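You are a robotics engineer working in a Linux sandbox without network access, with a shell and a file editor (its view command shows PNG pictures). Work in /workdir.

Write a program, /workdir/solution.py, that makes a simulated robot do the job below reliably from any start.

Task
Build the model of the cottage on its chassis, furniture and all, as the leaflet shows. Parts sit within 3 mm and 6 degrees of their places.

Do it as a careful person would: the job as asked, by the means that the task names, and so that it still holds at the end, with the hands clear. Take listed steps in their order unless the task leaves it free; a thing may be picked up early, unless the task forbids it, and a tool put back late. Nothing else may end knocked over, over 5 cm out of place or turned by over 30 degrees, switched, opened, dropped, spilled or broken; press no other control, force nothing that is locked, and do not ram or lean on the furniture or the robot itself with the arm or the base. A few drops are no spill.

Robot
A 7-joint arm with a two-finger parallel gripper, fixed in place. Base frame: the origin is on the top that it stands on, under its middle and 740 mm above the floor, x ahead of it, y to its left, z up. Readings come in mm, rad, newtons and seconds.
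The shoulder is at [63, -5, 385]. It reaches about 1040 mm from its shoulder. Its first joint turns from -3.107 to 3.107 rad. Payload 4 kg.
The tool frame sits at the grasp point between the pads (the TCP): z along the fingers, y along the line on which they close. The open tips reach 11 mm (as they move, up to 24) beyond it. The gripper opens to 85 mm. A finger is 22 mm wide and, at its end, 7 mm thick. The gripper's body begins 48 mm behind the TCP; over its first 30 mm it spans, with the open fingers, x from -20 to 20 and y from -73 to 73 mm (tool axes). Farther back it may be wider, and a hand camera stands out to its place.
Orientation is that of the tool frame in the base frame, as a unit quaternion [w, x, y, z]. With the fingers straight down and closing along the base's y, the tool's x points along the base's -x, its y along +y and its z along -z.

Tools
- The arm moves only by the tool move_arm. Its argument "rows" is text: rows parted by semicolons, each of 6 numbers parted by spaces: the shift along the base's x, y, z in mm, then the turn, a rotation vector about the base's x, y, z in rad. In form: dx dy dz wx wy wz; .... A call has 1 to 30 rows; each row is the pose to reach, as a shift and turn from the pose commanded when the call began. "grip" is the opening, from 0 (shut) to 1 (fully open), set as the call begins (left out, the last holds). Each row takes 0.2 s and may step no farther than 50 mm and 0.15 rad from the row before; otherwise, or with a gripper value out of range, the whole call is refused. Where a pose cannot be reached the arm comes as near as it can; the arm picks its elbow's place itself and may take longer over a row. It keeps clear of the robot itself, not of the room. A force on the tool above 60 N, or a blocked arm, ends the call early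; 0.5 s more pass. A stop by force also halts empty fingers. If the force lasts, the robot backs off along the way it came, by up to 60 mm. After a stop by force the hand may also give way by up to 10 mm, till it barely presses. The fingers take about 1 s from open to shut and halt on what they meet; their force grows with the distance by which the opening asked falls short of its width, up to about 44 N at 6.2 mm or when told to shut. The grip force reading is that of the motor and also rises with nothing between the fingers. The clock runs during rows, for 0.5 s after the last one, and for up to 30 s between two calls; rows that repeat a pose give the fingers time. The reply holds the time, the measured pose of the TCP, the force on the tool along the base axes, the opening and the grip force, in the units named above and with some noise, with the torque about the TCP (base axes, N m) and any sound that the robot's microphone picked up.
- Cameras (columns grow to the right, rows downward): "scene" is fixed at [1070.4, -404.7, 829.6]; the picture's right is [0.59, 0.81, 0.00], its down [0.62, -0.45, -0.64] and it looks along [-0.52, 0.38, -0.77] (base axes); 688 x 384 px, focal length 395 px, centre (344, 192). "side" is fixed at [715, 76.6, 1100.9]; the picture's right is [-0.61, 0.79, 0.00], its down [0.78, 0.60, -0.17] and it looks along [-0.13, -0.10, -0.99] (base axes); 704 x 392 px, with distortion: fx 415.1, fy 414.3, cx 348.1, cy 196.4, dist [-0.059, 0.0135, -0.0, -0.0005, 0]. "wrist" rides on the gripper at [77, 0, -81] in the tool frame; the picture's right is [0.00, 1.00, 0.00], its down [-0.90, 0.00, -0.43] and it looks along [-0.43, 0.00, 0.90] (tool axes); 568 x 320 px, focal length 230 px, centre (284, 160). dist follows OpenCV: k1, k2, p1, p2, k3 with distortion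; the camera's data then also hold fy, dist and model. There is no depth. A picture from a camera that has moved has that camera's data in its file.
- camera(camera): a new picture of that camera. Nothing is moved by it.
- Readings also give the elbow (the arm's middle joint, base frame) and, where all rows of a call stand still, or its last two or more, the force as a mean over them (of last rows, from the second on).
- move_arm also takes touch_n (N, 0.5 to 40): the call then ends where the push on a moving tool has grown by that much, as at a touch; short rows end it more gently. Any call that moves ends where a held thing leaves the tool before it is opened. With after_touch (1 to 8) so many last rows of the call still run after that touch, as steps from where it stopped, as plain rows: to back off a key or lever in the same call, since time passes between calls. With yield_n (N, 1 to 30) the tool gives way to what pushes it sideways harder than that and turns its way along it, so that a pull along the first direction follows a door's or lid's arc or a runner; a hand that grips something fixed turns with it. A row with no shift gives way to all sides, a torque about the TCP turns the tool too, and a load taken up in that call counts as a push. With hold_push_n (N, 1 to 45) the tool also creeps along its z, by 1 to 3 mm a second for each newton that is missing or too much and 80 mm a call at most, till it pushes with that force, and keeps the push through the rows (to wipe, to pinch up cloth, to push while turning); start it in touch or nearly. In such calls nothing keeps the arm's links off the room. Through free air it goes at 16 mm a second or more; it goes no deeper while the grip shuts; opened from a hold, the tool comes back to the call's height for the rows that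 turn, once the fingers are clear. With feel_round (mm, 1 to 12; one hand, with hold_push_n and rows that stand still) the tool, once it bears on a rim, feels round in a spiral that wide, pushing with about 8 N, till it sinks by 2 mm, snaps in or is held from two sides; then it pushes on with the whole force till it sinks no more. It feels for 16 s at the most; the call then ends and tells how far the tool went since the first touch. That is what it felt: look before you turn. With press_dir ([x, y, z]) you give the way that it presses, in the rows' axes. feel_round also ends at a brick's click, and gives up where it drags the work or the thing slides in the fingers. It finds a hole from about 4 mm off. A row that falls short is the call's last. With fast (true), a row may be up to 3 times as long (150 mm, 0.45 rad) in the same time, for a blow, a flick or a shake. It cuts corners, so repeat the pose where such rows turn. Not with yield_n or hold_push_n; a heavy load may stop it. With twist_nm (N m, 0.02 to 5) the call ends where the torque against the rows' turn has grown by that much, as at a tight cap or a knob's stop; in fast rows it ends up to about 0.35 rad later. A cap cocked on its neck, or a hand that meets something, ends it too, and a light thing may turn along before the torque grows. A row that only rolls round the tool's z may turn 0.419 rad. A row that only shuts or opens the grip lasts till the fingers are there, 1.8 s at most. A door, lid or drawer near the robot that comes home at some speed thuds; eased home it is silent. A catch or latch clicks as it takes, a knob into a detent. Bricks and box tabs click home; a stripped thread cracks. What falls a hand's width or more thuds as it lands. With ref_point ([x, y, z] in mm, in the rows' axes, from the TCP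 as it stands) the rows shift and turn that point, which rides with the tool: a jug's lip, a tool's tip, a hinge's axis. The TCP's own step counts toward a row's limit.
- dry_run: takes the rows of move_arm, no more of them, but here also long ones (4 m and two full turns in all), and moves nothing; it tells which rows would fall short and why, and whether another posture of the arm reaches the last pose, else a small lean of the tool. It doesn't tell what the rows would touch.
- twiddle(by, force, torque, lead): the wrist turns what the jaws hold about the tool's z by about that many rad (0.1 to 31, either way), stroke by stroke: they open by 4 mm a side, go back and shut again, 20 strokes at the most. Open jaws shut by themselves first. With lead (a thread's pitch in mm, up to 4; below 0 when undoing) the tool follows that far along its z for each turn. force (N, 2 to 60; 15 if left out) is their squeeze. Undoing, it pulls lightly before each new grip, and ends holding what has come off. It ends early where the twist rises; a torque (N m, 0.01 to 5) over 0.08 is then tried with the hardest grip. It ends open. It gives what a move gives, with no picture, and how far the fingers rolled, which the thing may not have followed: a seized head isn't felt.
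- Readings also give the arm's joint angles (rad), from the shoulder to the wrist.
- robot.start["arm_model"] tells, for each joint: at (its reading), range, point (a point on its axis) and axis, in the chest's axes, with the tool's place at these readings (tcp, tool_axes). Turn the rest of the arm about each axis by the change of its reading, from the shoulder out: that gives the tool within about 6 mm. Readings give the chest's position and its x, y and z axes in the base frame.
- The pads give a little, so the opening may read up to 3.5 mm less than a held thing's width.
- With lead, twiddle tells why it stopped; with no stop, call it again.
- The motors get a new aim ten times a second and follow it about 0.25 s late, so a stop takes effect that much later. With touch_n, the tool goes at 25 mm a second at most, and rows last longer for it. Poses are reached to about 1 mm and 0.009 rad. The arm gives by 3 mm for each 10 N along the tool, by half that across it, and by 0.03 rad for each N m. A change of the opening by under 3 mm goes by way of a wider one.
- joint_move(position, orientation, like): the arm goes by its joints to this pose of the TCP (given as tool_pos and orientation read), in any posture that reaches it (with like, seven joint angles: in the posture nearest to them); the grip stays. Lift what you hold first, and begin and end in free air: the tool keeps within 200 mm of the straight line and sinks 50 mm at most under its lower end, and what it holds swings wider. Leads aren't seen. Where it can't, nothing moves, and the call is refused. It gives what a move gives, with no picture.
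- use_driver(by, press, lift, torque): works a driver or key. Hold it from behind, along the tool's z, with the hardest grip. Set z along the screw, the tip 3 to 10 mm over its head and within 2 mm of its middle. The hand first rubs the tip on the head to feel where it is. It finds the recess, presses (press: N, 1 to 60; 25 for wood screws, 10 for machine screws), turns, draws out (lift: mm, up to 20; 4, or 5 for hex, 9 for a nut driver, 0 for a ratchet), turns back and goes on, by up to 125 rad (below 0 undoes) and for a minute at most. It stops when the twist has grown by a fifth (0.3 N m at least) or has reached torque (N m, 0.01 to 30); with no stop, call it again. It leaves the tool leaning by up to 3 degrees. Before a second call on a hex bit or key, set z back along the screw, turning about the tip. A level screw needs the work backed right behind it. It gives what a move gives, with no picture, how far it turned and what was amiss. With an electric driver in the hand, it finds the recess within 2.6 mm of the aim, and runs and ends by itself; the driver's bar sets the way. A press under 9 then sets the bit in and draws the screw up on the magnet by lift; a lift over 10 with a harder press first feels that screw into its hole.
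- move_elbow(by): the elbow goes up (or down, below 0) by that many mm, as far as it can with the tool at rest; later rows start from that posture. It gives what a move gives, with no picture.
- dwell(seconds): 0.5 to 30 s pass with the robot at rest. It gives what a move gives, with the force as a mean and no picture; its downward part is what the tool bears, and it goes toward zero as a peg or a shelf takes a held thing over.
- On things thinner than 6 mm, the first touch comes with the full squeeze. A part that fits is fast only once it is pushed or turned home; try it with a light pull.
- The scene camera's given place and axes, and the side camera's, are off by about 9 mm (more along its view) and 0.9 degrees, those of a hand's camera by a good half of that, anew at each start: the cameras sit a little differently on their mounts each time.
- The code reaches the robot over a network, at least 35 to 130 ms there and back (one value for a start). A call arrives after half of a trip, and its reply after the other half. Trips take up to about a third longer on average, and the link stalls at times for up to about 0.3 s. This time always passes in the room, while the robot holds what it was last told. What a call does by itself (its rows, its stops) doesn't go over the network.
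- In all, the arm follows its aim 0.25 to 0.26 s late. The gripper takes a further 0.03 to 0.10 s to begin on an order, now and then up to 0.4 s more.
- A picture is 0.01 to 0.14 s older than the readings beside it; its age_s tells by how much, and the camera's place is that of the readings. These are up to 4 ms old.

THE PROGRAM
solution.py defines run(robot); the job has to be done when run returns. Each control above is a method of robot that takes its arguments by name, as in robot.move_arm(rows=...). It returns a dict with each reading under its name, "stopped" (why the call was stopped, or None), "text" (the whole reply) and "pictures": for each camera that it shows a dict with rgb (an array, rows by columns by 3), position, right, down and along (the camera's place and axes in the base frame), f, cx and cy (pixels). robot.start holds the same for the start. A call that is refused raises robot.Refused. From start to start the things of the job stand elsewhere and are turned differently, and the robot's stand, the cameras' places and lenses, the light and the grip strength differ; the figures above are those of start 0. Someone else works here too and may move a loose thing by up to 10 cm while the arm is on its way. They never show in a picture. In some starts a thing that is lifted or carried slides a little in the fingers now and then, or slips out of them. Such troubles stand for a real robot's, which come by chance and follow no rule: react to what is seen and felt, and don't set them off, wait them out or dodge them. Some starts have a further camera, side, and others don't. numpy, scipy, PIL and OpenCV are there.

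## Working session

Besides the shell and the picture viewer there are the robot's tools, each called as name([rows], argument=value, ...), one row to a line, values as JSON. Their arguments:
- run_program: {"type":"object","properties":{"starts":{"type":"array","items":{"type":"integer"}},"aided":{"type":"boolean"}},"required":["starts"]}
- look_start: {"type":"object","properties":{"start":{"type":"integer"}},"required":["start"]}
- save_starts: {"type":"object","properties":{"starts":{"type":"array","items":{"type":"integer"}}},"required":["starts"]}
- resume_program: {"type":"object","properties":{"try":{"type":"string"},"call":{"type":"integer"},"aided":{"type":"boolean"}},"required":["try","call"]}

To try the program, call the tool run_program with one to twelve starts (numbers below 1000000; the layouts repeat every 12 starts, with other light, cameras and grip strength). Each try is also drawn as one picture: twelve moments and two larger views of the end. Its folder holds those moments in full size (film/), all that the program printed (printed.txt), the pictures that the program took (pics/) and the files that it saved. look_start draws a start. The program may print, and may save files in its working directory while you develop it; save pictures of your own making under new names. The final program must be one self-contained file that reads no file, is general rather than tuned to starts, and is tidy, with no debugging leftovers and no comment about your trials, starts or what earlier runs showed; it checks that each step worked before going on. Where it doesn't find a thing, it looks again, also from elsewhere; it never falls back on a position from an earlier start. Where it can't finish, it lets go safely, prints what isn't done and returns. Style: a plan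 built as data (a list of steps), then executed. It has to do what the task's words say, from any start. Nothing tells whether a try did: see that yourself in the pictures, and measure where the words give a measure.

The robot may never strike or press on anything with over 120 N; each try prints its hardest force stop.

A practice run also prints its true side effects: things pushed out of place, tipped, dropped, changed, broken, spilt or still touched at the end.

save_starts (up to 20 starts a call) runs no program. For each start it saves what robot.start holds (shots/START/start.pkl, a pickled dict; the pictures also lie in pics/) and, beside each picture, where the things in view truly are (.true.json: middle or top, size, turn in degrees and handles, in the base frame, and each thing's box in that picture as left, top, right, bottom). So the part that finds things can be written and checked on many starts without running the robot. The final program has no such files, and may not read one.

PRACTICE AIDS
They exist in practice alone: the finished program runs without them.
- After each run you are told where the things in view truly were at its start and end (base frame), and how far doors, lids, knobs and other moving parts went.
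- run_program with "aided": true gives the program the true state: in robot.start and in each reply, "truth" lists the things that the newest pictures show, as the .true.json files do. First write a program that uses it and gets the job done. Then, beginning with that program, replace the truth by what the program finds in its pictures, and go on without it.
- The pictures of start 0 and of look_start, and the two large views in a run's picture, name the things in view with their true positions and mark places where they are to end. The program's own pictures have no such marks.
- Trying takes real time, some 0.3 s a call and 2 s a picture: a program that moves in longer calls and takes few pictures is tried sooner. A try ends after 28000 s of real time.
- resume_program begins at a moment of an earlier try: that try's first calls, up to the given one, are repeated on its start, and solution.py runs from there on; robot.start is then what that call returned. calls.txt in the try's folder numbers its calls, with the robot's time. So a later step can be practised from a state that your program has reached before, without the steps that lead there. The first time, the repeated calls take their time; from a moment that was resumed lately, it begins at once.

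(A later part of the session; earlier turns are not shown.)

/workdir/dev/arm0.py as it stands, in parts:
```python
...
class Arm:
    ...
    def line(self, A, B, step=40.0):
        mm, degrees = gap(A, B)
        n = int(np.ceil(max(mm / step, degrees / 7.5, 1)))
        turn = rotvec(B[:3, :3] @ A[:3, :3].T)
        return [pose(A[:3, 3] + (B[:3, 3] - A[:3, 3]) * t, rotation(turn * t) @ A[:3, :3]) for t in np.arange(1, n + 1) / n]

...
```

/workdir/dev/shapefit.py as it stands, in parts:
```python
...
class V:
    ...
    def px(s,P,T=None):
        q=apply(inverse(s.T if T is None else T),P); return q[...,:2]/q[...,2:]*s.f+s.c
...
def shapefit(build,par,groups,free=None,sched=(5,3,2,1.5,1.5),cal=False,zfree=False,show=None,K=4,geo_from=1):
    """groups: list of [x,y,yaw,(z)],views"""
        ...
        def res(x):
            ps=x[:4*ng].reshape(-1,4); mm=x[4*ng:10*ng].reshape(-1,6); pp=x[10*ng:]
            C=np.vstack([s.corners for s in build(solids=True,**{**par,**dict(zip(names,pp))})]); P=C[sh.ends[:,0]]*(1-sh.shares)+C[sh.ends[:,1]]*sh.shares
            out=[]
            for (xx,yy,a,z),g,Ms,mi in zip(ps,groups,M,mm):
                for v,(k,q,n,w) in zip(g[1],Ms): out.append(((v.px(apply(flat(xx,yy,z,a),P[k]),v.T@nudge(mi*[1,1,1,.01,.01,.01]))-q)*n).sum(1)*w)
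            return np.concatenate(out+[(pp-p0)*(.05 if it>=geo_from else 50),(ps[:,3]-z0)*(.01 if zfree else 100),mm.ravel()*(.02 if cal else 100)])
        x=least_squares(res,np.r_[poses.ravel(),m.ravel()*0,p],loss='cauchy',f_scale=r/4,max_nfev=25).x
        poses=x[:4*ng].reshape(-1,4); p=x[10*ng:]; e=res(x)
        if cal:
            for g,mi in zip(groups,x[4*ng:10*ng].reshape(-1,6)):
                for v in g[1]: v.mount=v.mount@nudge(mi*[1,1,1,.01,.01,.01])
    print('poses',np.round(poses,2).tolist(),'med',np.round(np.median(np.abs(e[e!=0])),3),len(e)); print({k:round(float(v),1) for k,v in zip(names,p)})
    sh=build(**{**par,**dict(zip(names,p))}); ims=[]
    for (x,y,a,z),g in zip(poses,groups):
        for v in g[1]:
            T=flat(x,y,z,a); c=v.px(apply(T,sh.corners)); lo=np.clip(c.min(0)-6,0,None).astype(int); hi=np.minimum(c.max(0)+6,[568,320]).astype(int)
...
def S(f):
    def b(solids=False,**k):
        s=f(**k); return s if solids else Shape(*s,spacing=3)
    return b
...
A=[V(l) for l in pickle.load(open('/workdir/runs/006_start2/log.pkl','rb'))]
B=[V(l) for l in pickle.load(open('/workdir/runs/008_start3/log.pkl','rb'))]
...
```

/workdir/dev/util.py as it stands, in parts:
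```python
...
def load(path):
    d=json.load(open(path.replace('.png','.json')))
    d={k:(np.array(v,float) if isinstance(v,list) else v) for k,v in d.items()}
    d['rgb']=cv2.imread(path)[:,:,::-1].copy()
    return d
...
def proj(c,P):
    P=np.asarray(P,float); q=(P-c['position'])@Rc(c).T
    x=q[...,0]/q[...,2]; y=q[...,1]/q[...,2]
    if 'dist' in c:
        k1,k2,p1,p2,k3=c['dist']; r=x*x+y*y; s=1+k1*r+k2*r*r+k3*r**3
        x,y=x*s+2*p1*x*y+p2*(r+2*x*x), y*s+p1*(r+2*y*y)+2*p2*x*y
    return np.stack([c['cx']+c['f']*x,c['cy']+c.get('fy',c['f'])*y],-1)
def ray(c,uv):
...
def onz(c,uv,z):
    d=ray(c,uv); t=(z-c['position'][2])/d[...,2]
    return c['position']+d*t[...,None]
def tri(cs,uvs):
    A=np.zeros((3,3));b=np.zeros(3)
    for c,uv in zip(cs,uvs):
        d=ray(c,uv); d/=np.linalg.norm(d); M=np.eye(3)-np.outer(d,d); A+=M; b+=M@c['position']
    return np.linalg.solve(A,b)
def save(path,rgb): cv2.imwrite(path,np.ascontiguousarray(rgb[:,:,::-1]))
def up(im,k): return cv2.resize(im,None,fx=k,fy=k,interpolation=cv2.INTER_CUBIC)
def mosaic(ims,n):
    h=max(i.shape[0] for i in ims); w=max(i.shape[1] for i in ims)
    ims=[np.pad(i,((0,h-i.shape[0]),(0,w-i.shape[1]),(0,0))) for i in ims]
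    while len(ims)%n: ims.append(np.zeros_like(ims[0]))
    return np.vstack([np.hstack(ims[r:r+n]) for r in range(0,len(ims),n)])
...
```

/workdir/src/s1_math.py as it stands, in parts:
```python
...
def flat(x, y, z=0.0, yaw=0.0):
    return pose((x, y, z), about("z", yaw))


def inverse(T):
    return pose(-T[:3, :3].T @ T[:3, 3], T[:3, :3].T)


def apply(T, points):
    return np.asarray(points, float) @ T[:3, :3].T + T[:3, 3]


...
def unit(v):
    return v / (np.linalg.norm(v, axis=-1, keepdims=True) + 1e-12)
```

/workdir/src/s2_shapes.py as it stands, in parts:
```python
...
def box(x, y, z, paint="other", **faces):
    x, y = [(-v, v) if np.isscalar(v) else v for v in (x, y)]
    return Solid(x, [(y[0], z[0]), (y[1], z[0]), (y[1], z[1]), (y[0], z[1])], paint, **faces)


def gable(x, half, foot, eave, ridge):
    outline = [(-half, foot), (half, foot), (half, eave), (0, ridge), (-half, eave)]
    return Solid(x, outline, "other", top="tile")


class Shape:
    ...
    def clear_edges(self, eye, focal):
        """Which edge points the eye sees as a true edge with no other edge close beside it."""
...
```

View /tmp/a.png

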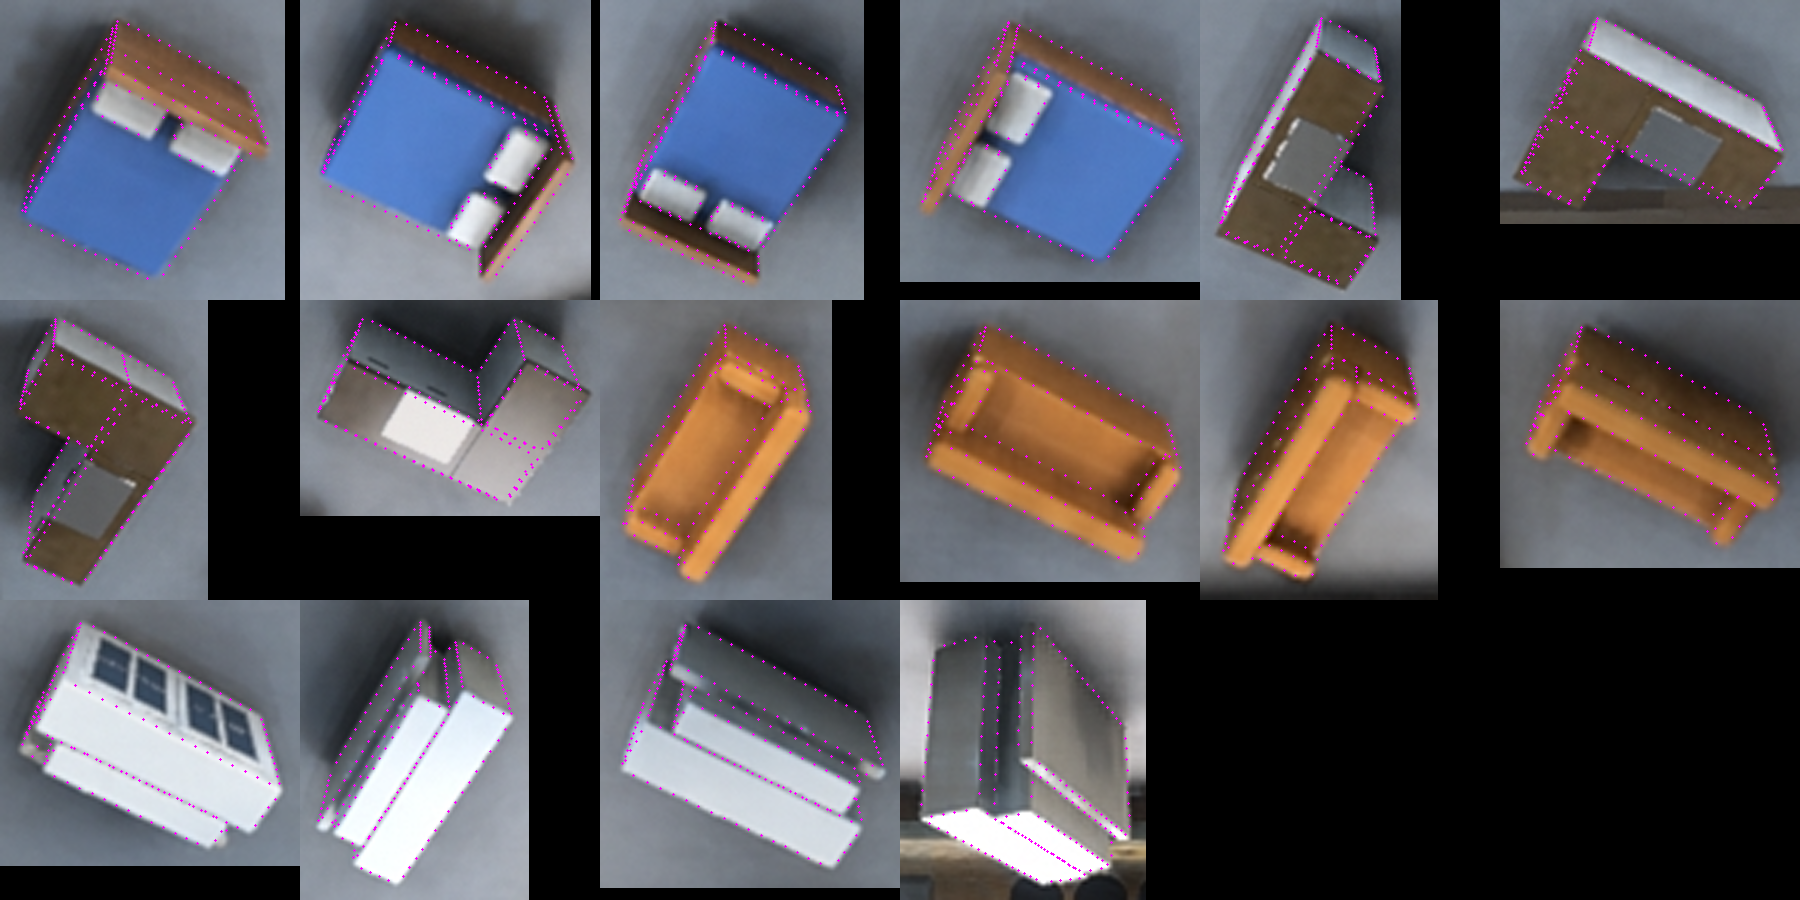

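```bash
cd /workdir; cat > dev/f3.py <<'E'
exec(open('/workdir/dev/shapefit.py').read())
I=[]
def coarse(sh,views,c,yaws,span=10,step=2):
    best=[]
    G=[]
    for v in views:
        g=cv2.GaussianBlur(np.sqrt(v.lin),(0,0),1.0); G.append((cv2.Sobel(g,-1,1,0)/8,cv2.Sobel(g,-1,0,1)/8))
    d=np.array([(x,y,0) for x in np.arange(-span,span+.1,step) for y in np.arange(-span,span+.1,step)])
    for a in yaws:
        T=flat(c[0],c[1],0,a); sc=0
        for v,(gx,gy) in zip(views,G):
            k=sh.clear_edges(apply(inverse(T),v.T[:3,3]),v.f); P=apply(T,sh.points[k]); t=v.px(P+sh.tangents[k]@T[:3,:3].T)-v.px(P); n=unit(np.c_[-t[:,1],t[:,0]])
            uv=(v.px(P[None]+d[:,None])-.5).astype(np.float32)
            e=np.linalg.norm(cv2.remap(gx,uv,None,1)*n[None,:,:1]+cv2.remap(gy,uv,None,1)*n[None,:,1:],axis=2)
            sc=sc+np.minimum(e,.04).mean(1)
        best.append((sc.max(),*(d[sc.argmax(),:2]+c),a))
    return list(max(best)[1:])
print('steps')
steps=S(lambda l,w,y1,y2,z1,z2,z3:[box(l,w,(0,z1),'brown'),box(l,(y1,w),(z1,z2),'brown'),box(l,(y2,w),(z2,z3),'brown')])
p=dict(l=14,w=12,y1=-4,y2=4,z1=15,z2=24,z3=33)
g=[(coarse(steps(**p),V_,c,range(0,360,6)),V_) for c,V_ in [((362,262),A[30:34]),((523,56),B[27:30])]]
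ps,ims=shapefit(steps,p,g,sched=(5,4,3,2,2,1.5,1.5),geo_from=0); I+=ims[2:]
print('chimney')
ch=S(lambda s,c,z1,z2:[box(s,s,(0,z1),'gray'),box(c,c,(z1,z2),'dark')])
p=dict(s=7,c=8.5,z1=37,z2=40)
g=[(coarse(ch(**p),V_,c,range(0,90,6)),V_) for c,V_ in [((306,320),A[34:38]),((453,-337),B[30:32])]]
ps,ims=shapefit(ch,p,g,sched=(5,4,3,2,2,1.5,1.5),geo_from=0); I+=ims[2:]
print('porch roof')
pr=S(lambda l,w,f,e,r,pl,pw:[gable((-l,l),w,f,e,r),box(pl,pw,(0,f),'other')])
p=dict(l=29,w=60,f=6,e=9,r=28,pl=20,pw=40)
g=[(coarse(pr(**p),V_,c,range(0,180,4),14),V_) for c,V_ in [((243,255),A[38:41]),((416,52),B[22:27])]]
ps,ims=shapefit(pr,p,g,sched=(5,4,3,2,2,1.5,1.5),geo_from=0); I+=ims[3:]
print('roof')
rf=S(lambda l,w,f,e,r,c0,c1,cw,cz,d0,d1,dw,de,dr,sx,sw,sz,hw:[gable((-l,l),w,f,e,r),box((c0,c1),cw,(15,cz),'green'),gable((d0,d1),dw,cz,de,dr),box((sx-sw,sx+sw),sw,(20,sz),'dark'),box((sx-hw,sx+hw),hw,(sz,sz+.02),'hole')])
p=dict(l=100,w=60,f=6,e=9,r=30,c0=-70,c1=30,cw=20,cz=43,d0=-72,d1=32,dw=23,de=45,dr=53,sx=66,sw=11,sz=40,hw=7.5)
ps,ims=shapefit(rf,p,[([233,3,92],B[16:22])],sched=(7,5,4,3,2,2,1.5,1.5),geo_from=0,show=450); 
a=mosaic(I,7); b=mosaic(ims[:4]+ims[4:],4)
save('/tmp/a.png',mosaic([a,b],1)[:a.shape[0]+b.shape[0]])
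E
python3 dev/f3.py
```

```text
steps
poses [[366.2, 269.07, 50.93, 0.0], [516.61, 54.18, 19.05, 0.0]] med 0.137 459
{'l': 13.8, 'w': 11.9, 'y1': -3.9, 'y2': 4.2, 'z1': 13.7, 'z2': 21.7, 'z3': 29.7}
chimney
poses [[310.78, 324.87, 31.06, 0.0], [441.55, -339.4, 11.79, 0.0]] med 0.248 310
{'s': 6.9, 'c': 9.9, 'z1': 38.9, 'z2': 38.2}
porch roof
poses [[242.46, 261.1, 5.29, 0.0], [405.25, 51.85, 146.37, -0.0]] med 0.297 1189
{'l': 27.8, 'w': 60.0, 'f': 6.4, 'e': 9.8, 'r': 28.8, 'pl': 16.4, 'pw': 40.0}
roof
poses [[232.42, 3.35, 92.35, -1.04]] med 0.198 1713
{'l': 100.6, 'w': 60.7, 'f': 8.0, 'e': 9.7, 'r': 28.5, 'c0': -70.1, 'c1': 30.0, 'cw': 19.9, 'cz': 45.1, 'd0': -72.0, 'd1': 32.2, 'dw': 22.8, 'de': 46.9, 'dr': 53.5, 'sx': 65.9, 'sw': 10.8, 'sz': 39.3, 'hw': 7.4}
```

View /tmp/a.png

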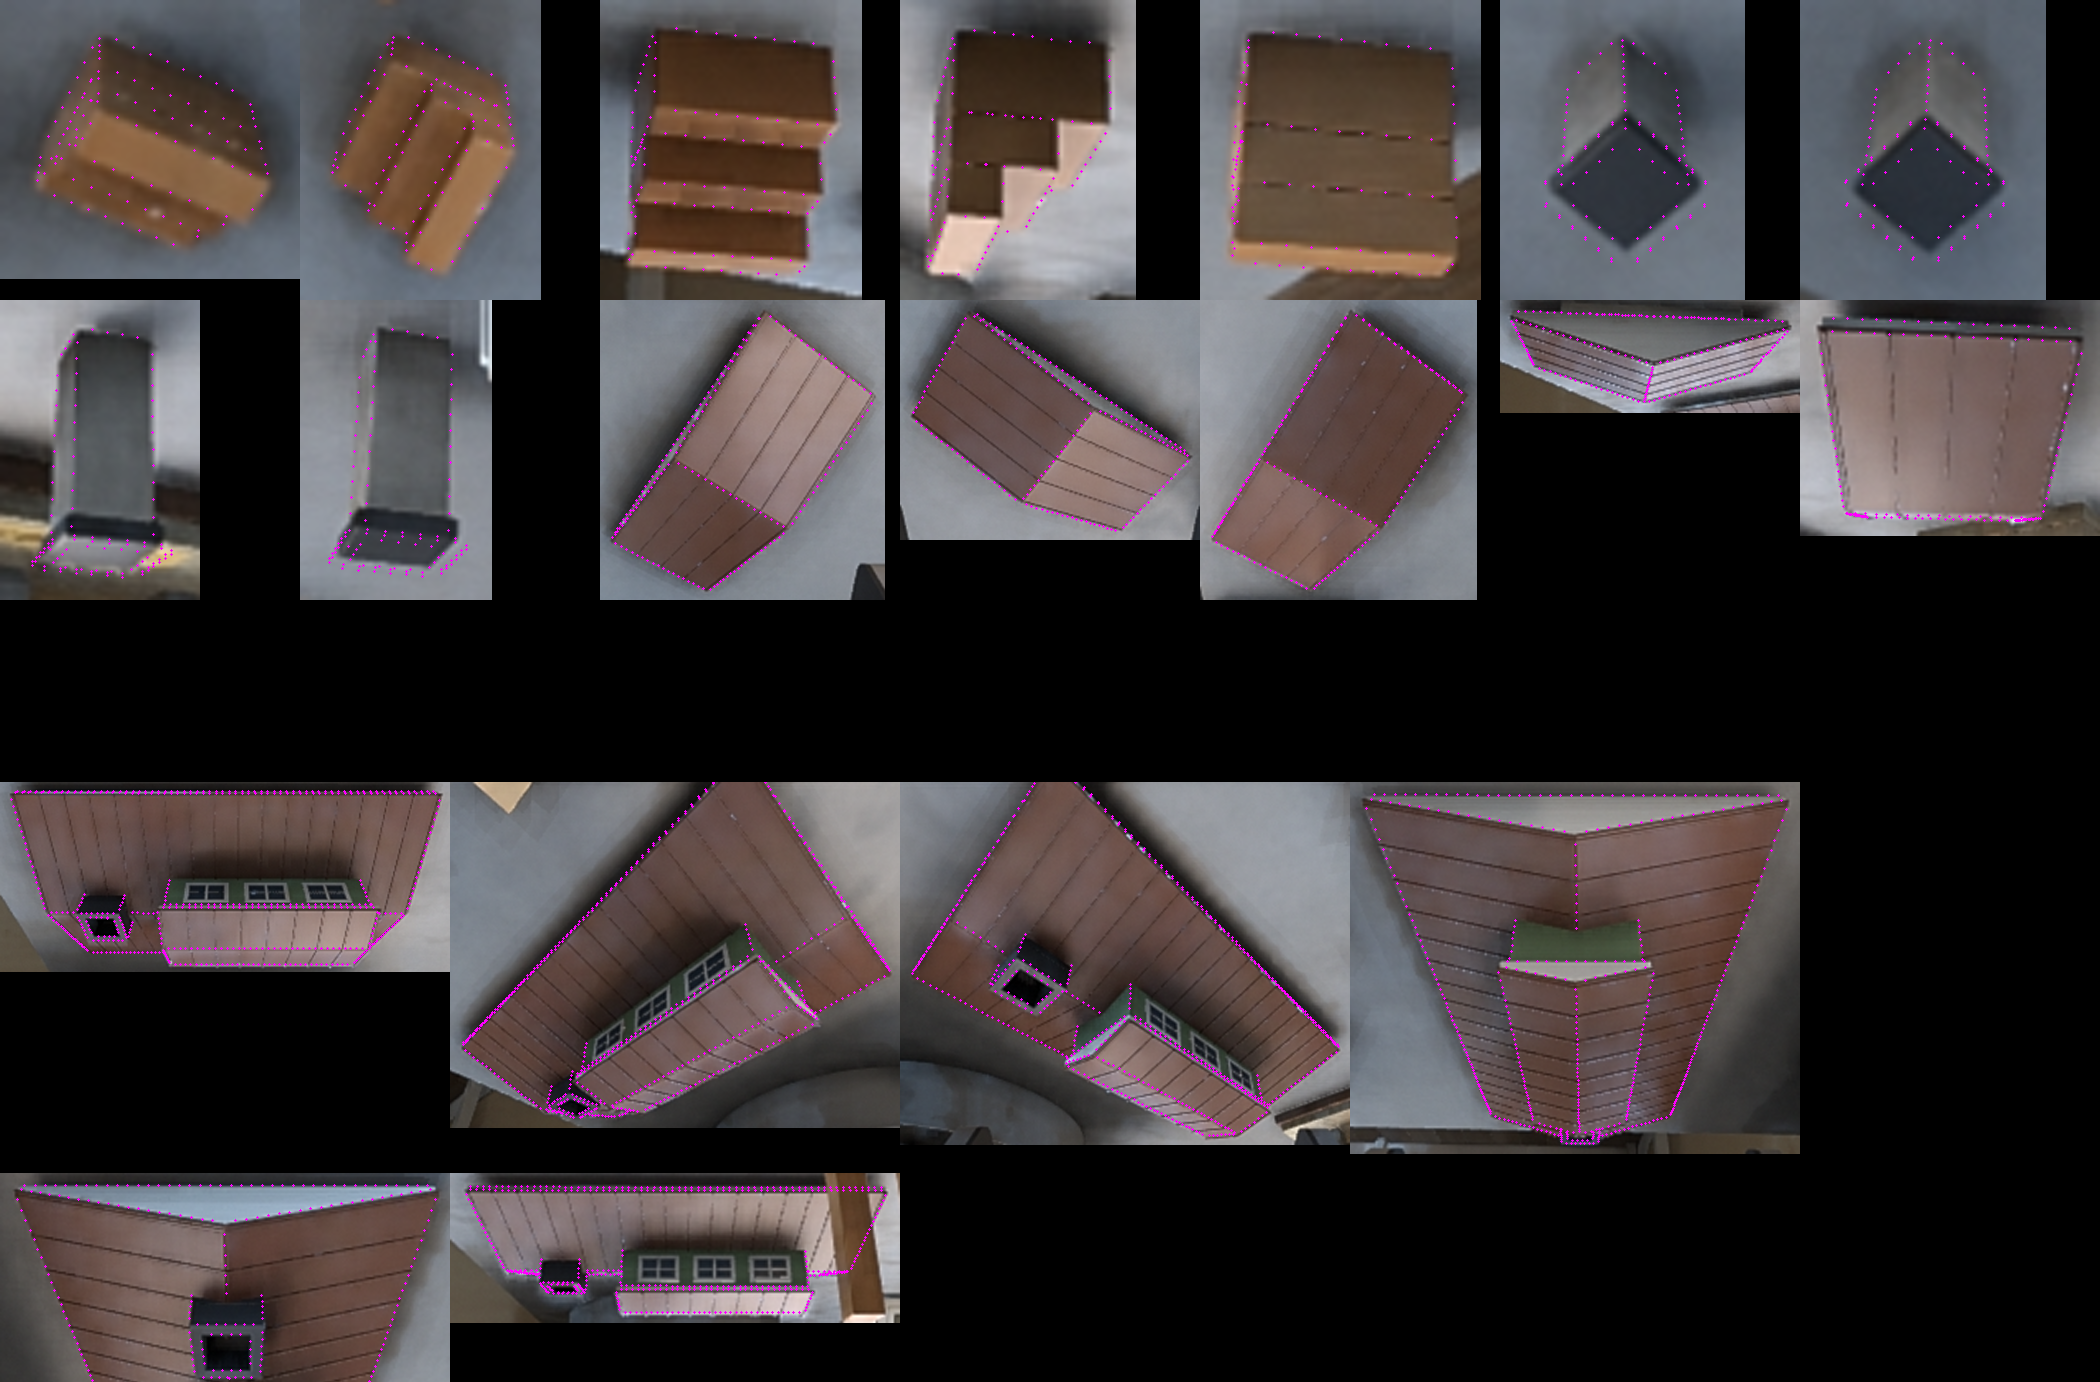

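```bash
cd /workdir; sed -i 's/(.01 if zfree else 100)/(.01 if zfree else 1000)/; s/e=res(x)$/e=res(x); poses[:,3]=poses[:,3] if zfree else z0/' dev/shapefit.py; cat > dev/f4.py <<'E'
exec(open('/workdir/dev/shapefit.py').read())
I=[]
print('chimney')
ch=S(lambda s,c,z1,z2:[box(s,s,(0,z1),'gray'),box(c,c,(z1,z2),'dark')])
ps,ims=shapefit(ch,dict(s=7,c=8.5,z1=34,z2=37),[([310.78, 324.87, 31.06],A[34:38]),([441.55, -339.4, 11.79],B[30:32])],sched=(3,2,2,1.5,1.5),geo_from=0,show=200); I+=ims[3:]
print('roof')
rf=S(lambda l,w,f,e,r,c0,c1,cw,cz,d0,d1,dw,de,dr,sx,sw,sz,hw:[gable((-l,l),w,f,e,r),box((c0,c1),cw,(15,cz),'green'),gable((d0,d1),dw,cz,de,dr),box((sx-sw,sx+sw),sw,(20,sz),'dark'),box((sx-hw,sx+hw),hw,(sz,sz+.02),'hole')])
p=dict(l=100,w=60,f=6,e=9,r=28,c0=-70,c1=30,cw=20,cz=44,d0=-72,d1=32,dw=23,de=46,dr=53,sx=66,sw=11,sz=38.3,hw=7.3)
ps,ims=shapefit(rf,p,[([232.4,3.3,92.35],B[16:22])],sched=(2,2,1.5,1.5),geo_from=0)
print('posts')
po=S(lambda w,h,a,t,s:[box(w,w,(0,h),'wood')]+[box((x*a-s,x*a+s),(y*a-s,y*a+s),(h,t),'brown') for x in(-1,1) for y in (-1,1)])
ps,ims=shapefit(po,dict(w=40,h=18,a=22,t=86,s=5),[([377,-71,90],B[12:16])],sched=(5,4,3,2,2,1.5,1.5),geo_from=0,show=200); I+=ims[2:]
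print('rack')
def rack(l,w,h,t,n0,n1,nz,tp,tr,x1,x2,x3,x4,cx,cy):
    return [box((cx-l,cx+l),(cy-w,cy+w),(0,h),'wood'),box(95,(79.5,85.5),(h,t),'green'),box((-95,n0),(24.5,30.5),(h,t),'green'),box((n1,95),(24.5,30.5),(h,t),'green'),box((n0,n1),(24.5,30.5),(h,nz),'green'),
     box((x1-44.5,x1+44.5),(-30.5,-24.5),(h,t),'green'),box((x2-44.5,x2+44.5),(-30.5,-24.5),(h,t),'green'),box((x3-44.5,x3+44.5),(-85.5,-79.5),(h,tp),'cream'),box((x4-39,x4+39),(-85.5,-79.5),(h,tr),'brown')]
ps,ims=shapefit(S(rack),dict(l=115,w=108,h=18,t=87,n0=-6,n1=35,nz=55,tp=79,tr=47,x1=-57,x2=57,x3=-57,x4=57,cx=0,cy=0),[([307.5,-636,92],B[5:12])],sched=(7,5,4,3,2,2,1.5,1.5),geo_from=0,show=400); 
print('base')
ba=S(lambda x0,x1,y0,y1,h,sx,sy,sw,sh:[box((x0,x1),(y0,y1),(0,h),'gray'),box((sx-sw,sx+sw),(sy-sh,sy+sh),(h,h+.02),'hole'),box((-100,163),57,(36,46),'wood')])
ps,im2=shapefit(ba,dict(x0=-150,x1=180,y0=-92.6,y1=75.4,h=12,sx=131,sy=-72,sw=14.3,sh=12.3),[([440.12, -96.39, 137.34],A[:15]),([298.72, -331.86, 90.09],B[:5])],sched=(5,4,3,2,2,1.5,1.5),geo_from=0,show=400);
a=mosaic(I,7); b=mosaic([ims[1],ims[2],ims[5],im2[5]],4)
save('/tmp/a.png',mosaic([b,a],1)[:a.shape[0]+b.shape[0]])
E
python3 dev/f4.py
```

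```text
chimney
poses [[310.66, 324.96, 31.86, 0.0], [441.46, -339.38, 11.1, 0.0]] med 0.113 262
{'s': 6.8, 'c': 8.2, 'z1': 34.1, 'z2': 37.8}
roof
poses [[232.39, 3.36, 92.35, 0.0]] med 0.208 1804
{'l': 100.5, 'w': 60.6, 'f': 7.5, 'e': 9.1, 'r': 28.1, 'c0': -70.0, 'c1': 29.9, 'cw': 19.9, 'cz': 44.9, 'd0': -72.3, 'd1': 32.7, 'dw': 22.8, 'de': 47.4, 'dr': 53.2, 'sx': 65.8, 'sw': 10.8, 'sz': 38.7, 'hw': 7.4}
posts
poses [[376.68, -71.34, 90.35, 0.0]] med 0.125 967
{'w': 40.0, 'h': 17.8, 'a': 22.0, 't': 85.4, 's': 4.7}
rack
poses [[307.5, -635.43, 92.4, 0.0]] med 0.183 5995
{'l': 105.0, 'w': 105.0, 'h': 18.3, 't': 86.2, 'n0': -6.1, 'n1': 36.2, 'nz': 48.2, 'tp': 78.2, 'tr': 46.1, 'x1': -57.1, 'x2': 57.2, 'x3': -57.0, 'x4': 56.7, 'cx': -0.0, 'cy': -2.5}
base
poses [[440.15, -96.35, 137.3, 0.0], [298.75, -331.87, 90.1, 0.0]] med 0.136 7030
{'x0': -146.9, 'x1': 177.0, 'y0': -89.0, 'y1': 72.8, 'h': 15.9, 'sx': 131.0, 'sy': -71.1, 'sw': 14.4, 'sh': 12.2}
```

View /tmp/a.png

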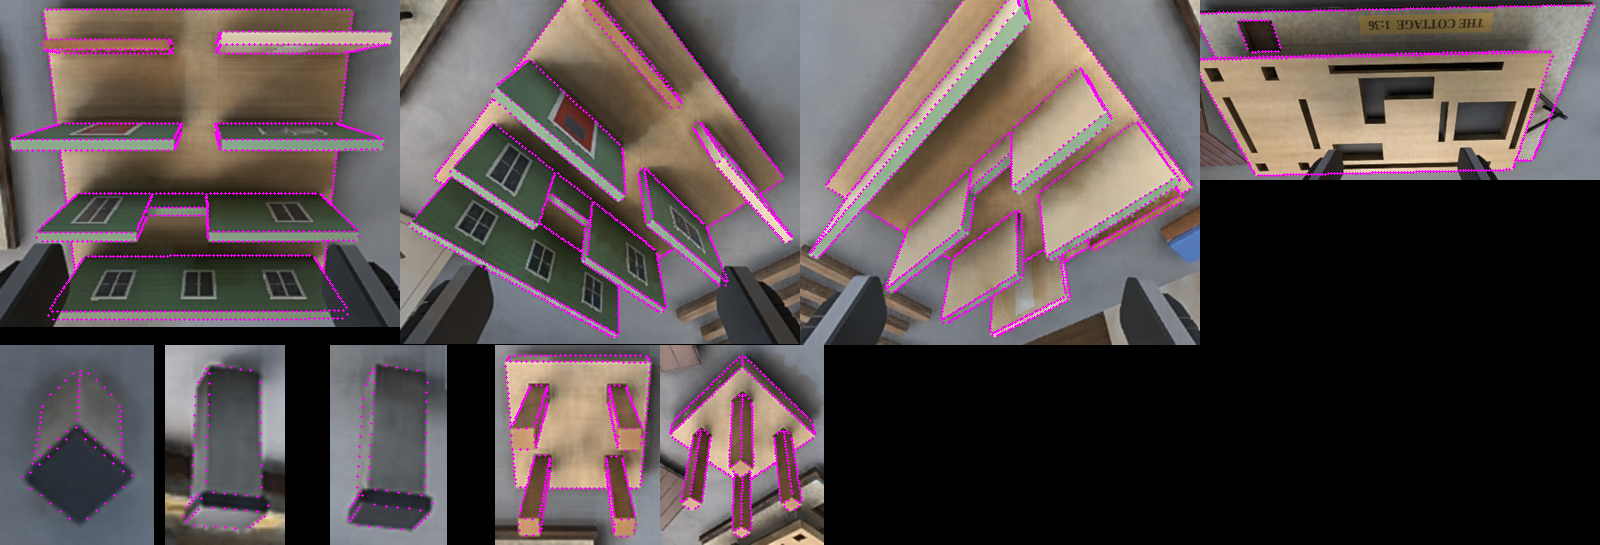

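```bash
cd /workdir
cd dev; python3 -c "
from util import *
ims=[]
for i,cam,(x0,y0,x1,y1) in [(4,'side',(130,20,330,160)),(2,'side',(430,0,630,140)),(3,'side',(440,60,640,200)),(4,'scene',(20,140,230,320)),(2,'scene',(250,0,450,140)),(3,'scene',(260,0,460,140)),(8,'scene',(400,0,600,160)),(6,'scene',(120,0,320,160)),(11,'scene',(370,10,570,170))]:
    c=load(f'../shots/{i}/pics/000_{cam}.png'); im=up(c['rgb'][y0:y1,x0:x1],2.5)
    def seg(a,b,col):
        u=((proj(c,np.array([a,b]))-[x0,y0])*2.5).astype(int); cv2.line(im,tuple(u[0]),tuple(u[1]),col,1)
    P=[(-150,-150),(150,-150),(150,150),(-150,150)]
    for k in range(4): seg([*P[k],100],[*P[(k+1)%4],100],(255,0,255))
    s=pickle.load(open(f'../shots/{i}/start.pkl','rb')); t=np.array(s['tool_pos']); D=np.diag([-1,1,-1])
    for (a,b,cc,d,e,f) in [(60,100,-15,15,-108,-68),(-75,-37,-20,20,-130,-85),(-20,20,-73,73,-78,-48),(40,95,-48,48,-230,-165)]:
        V=np.array([[x,y,z] for x in (a,b) for y in (cc,d) for z in (e,f)])@D+t
        for m in range(8):
            for n in (1,2,4):
                if not m&n: seg(V[m],V[m|n],(255,255,0))
    ims.append(im)
save('/tmp/a.png',mosaic(ims,3))
fs=sorted(glob.glob('../runs/004_start4/pics/*_wrist.png'))[1:]
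cs=[load(f) for f in fs]
def uv(k,x,y): return (568-(x-568*(k%3)),320-(y-320*(k//3)))
for n,obs in [('BL',[(6,115,918),(5,1568-1136+1136-309,640-1)]),('BR',[(8,1534,912)]),('TR',[(2,1528,31)])]: pass
print('BL',onz(cs[6],np.array(uv(6,115,919)),2),'BR',onz(cs[8],np.array(uv(8,1534,912)),2))
print('2',tri([cs[0],cs[1]],[uv(0,418,95),uv(1,728,95)]),'6',tri([cs[1],cs[2],cs[3]],[uv(1,973,260),uv(2,1283,247),uv(3,147,421)]),'7',tri([cs[5],cs[6]],[uv(5,1281,588),uv(6,153,748)]))
print(cs[2]['position'],ray(cs[2],uv(2,1528,31)))
"
```

```text
BL [153.4319965 261.9967257   2.       ] BR [167.98519719 691.56626502   2.        ]
2 [ 36.54109874 421.65277012 235.32952697] 6 [ 84.69878836 553.90076443 160.24534358] 7 [119.18013386 283.72915526  83.97625776]
[180.6 631.  257.3] [-1.14481385  0.46580389  0.09430109]
```

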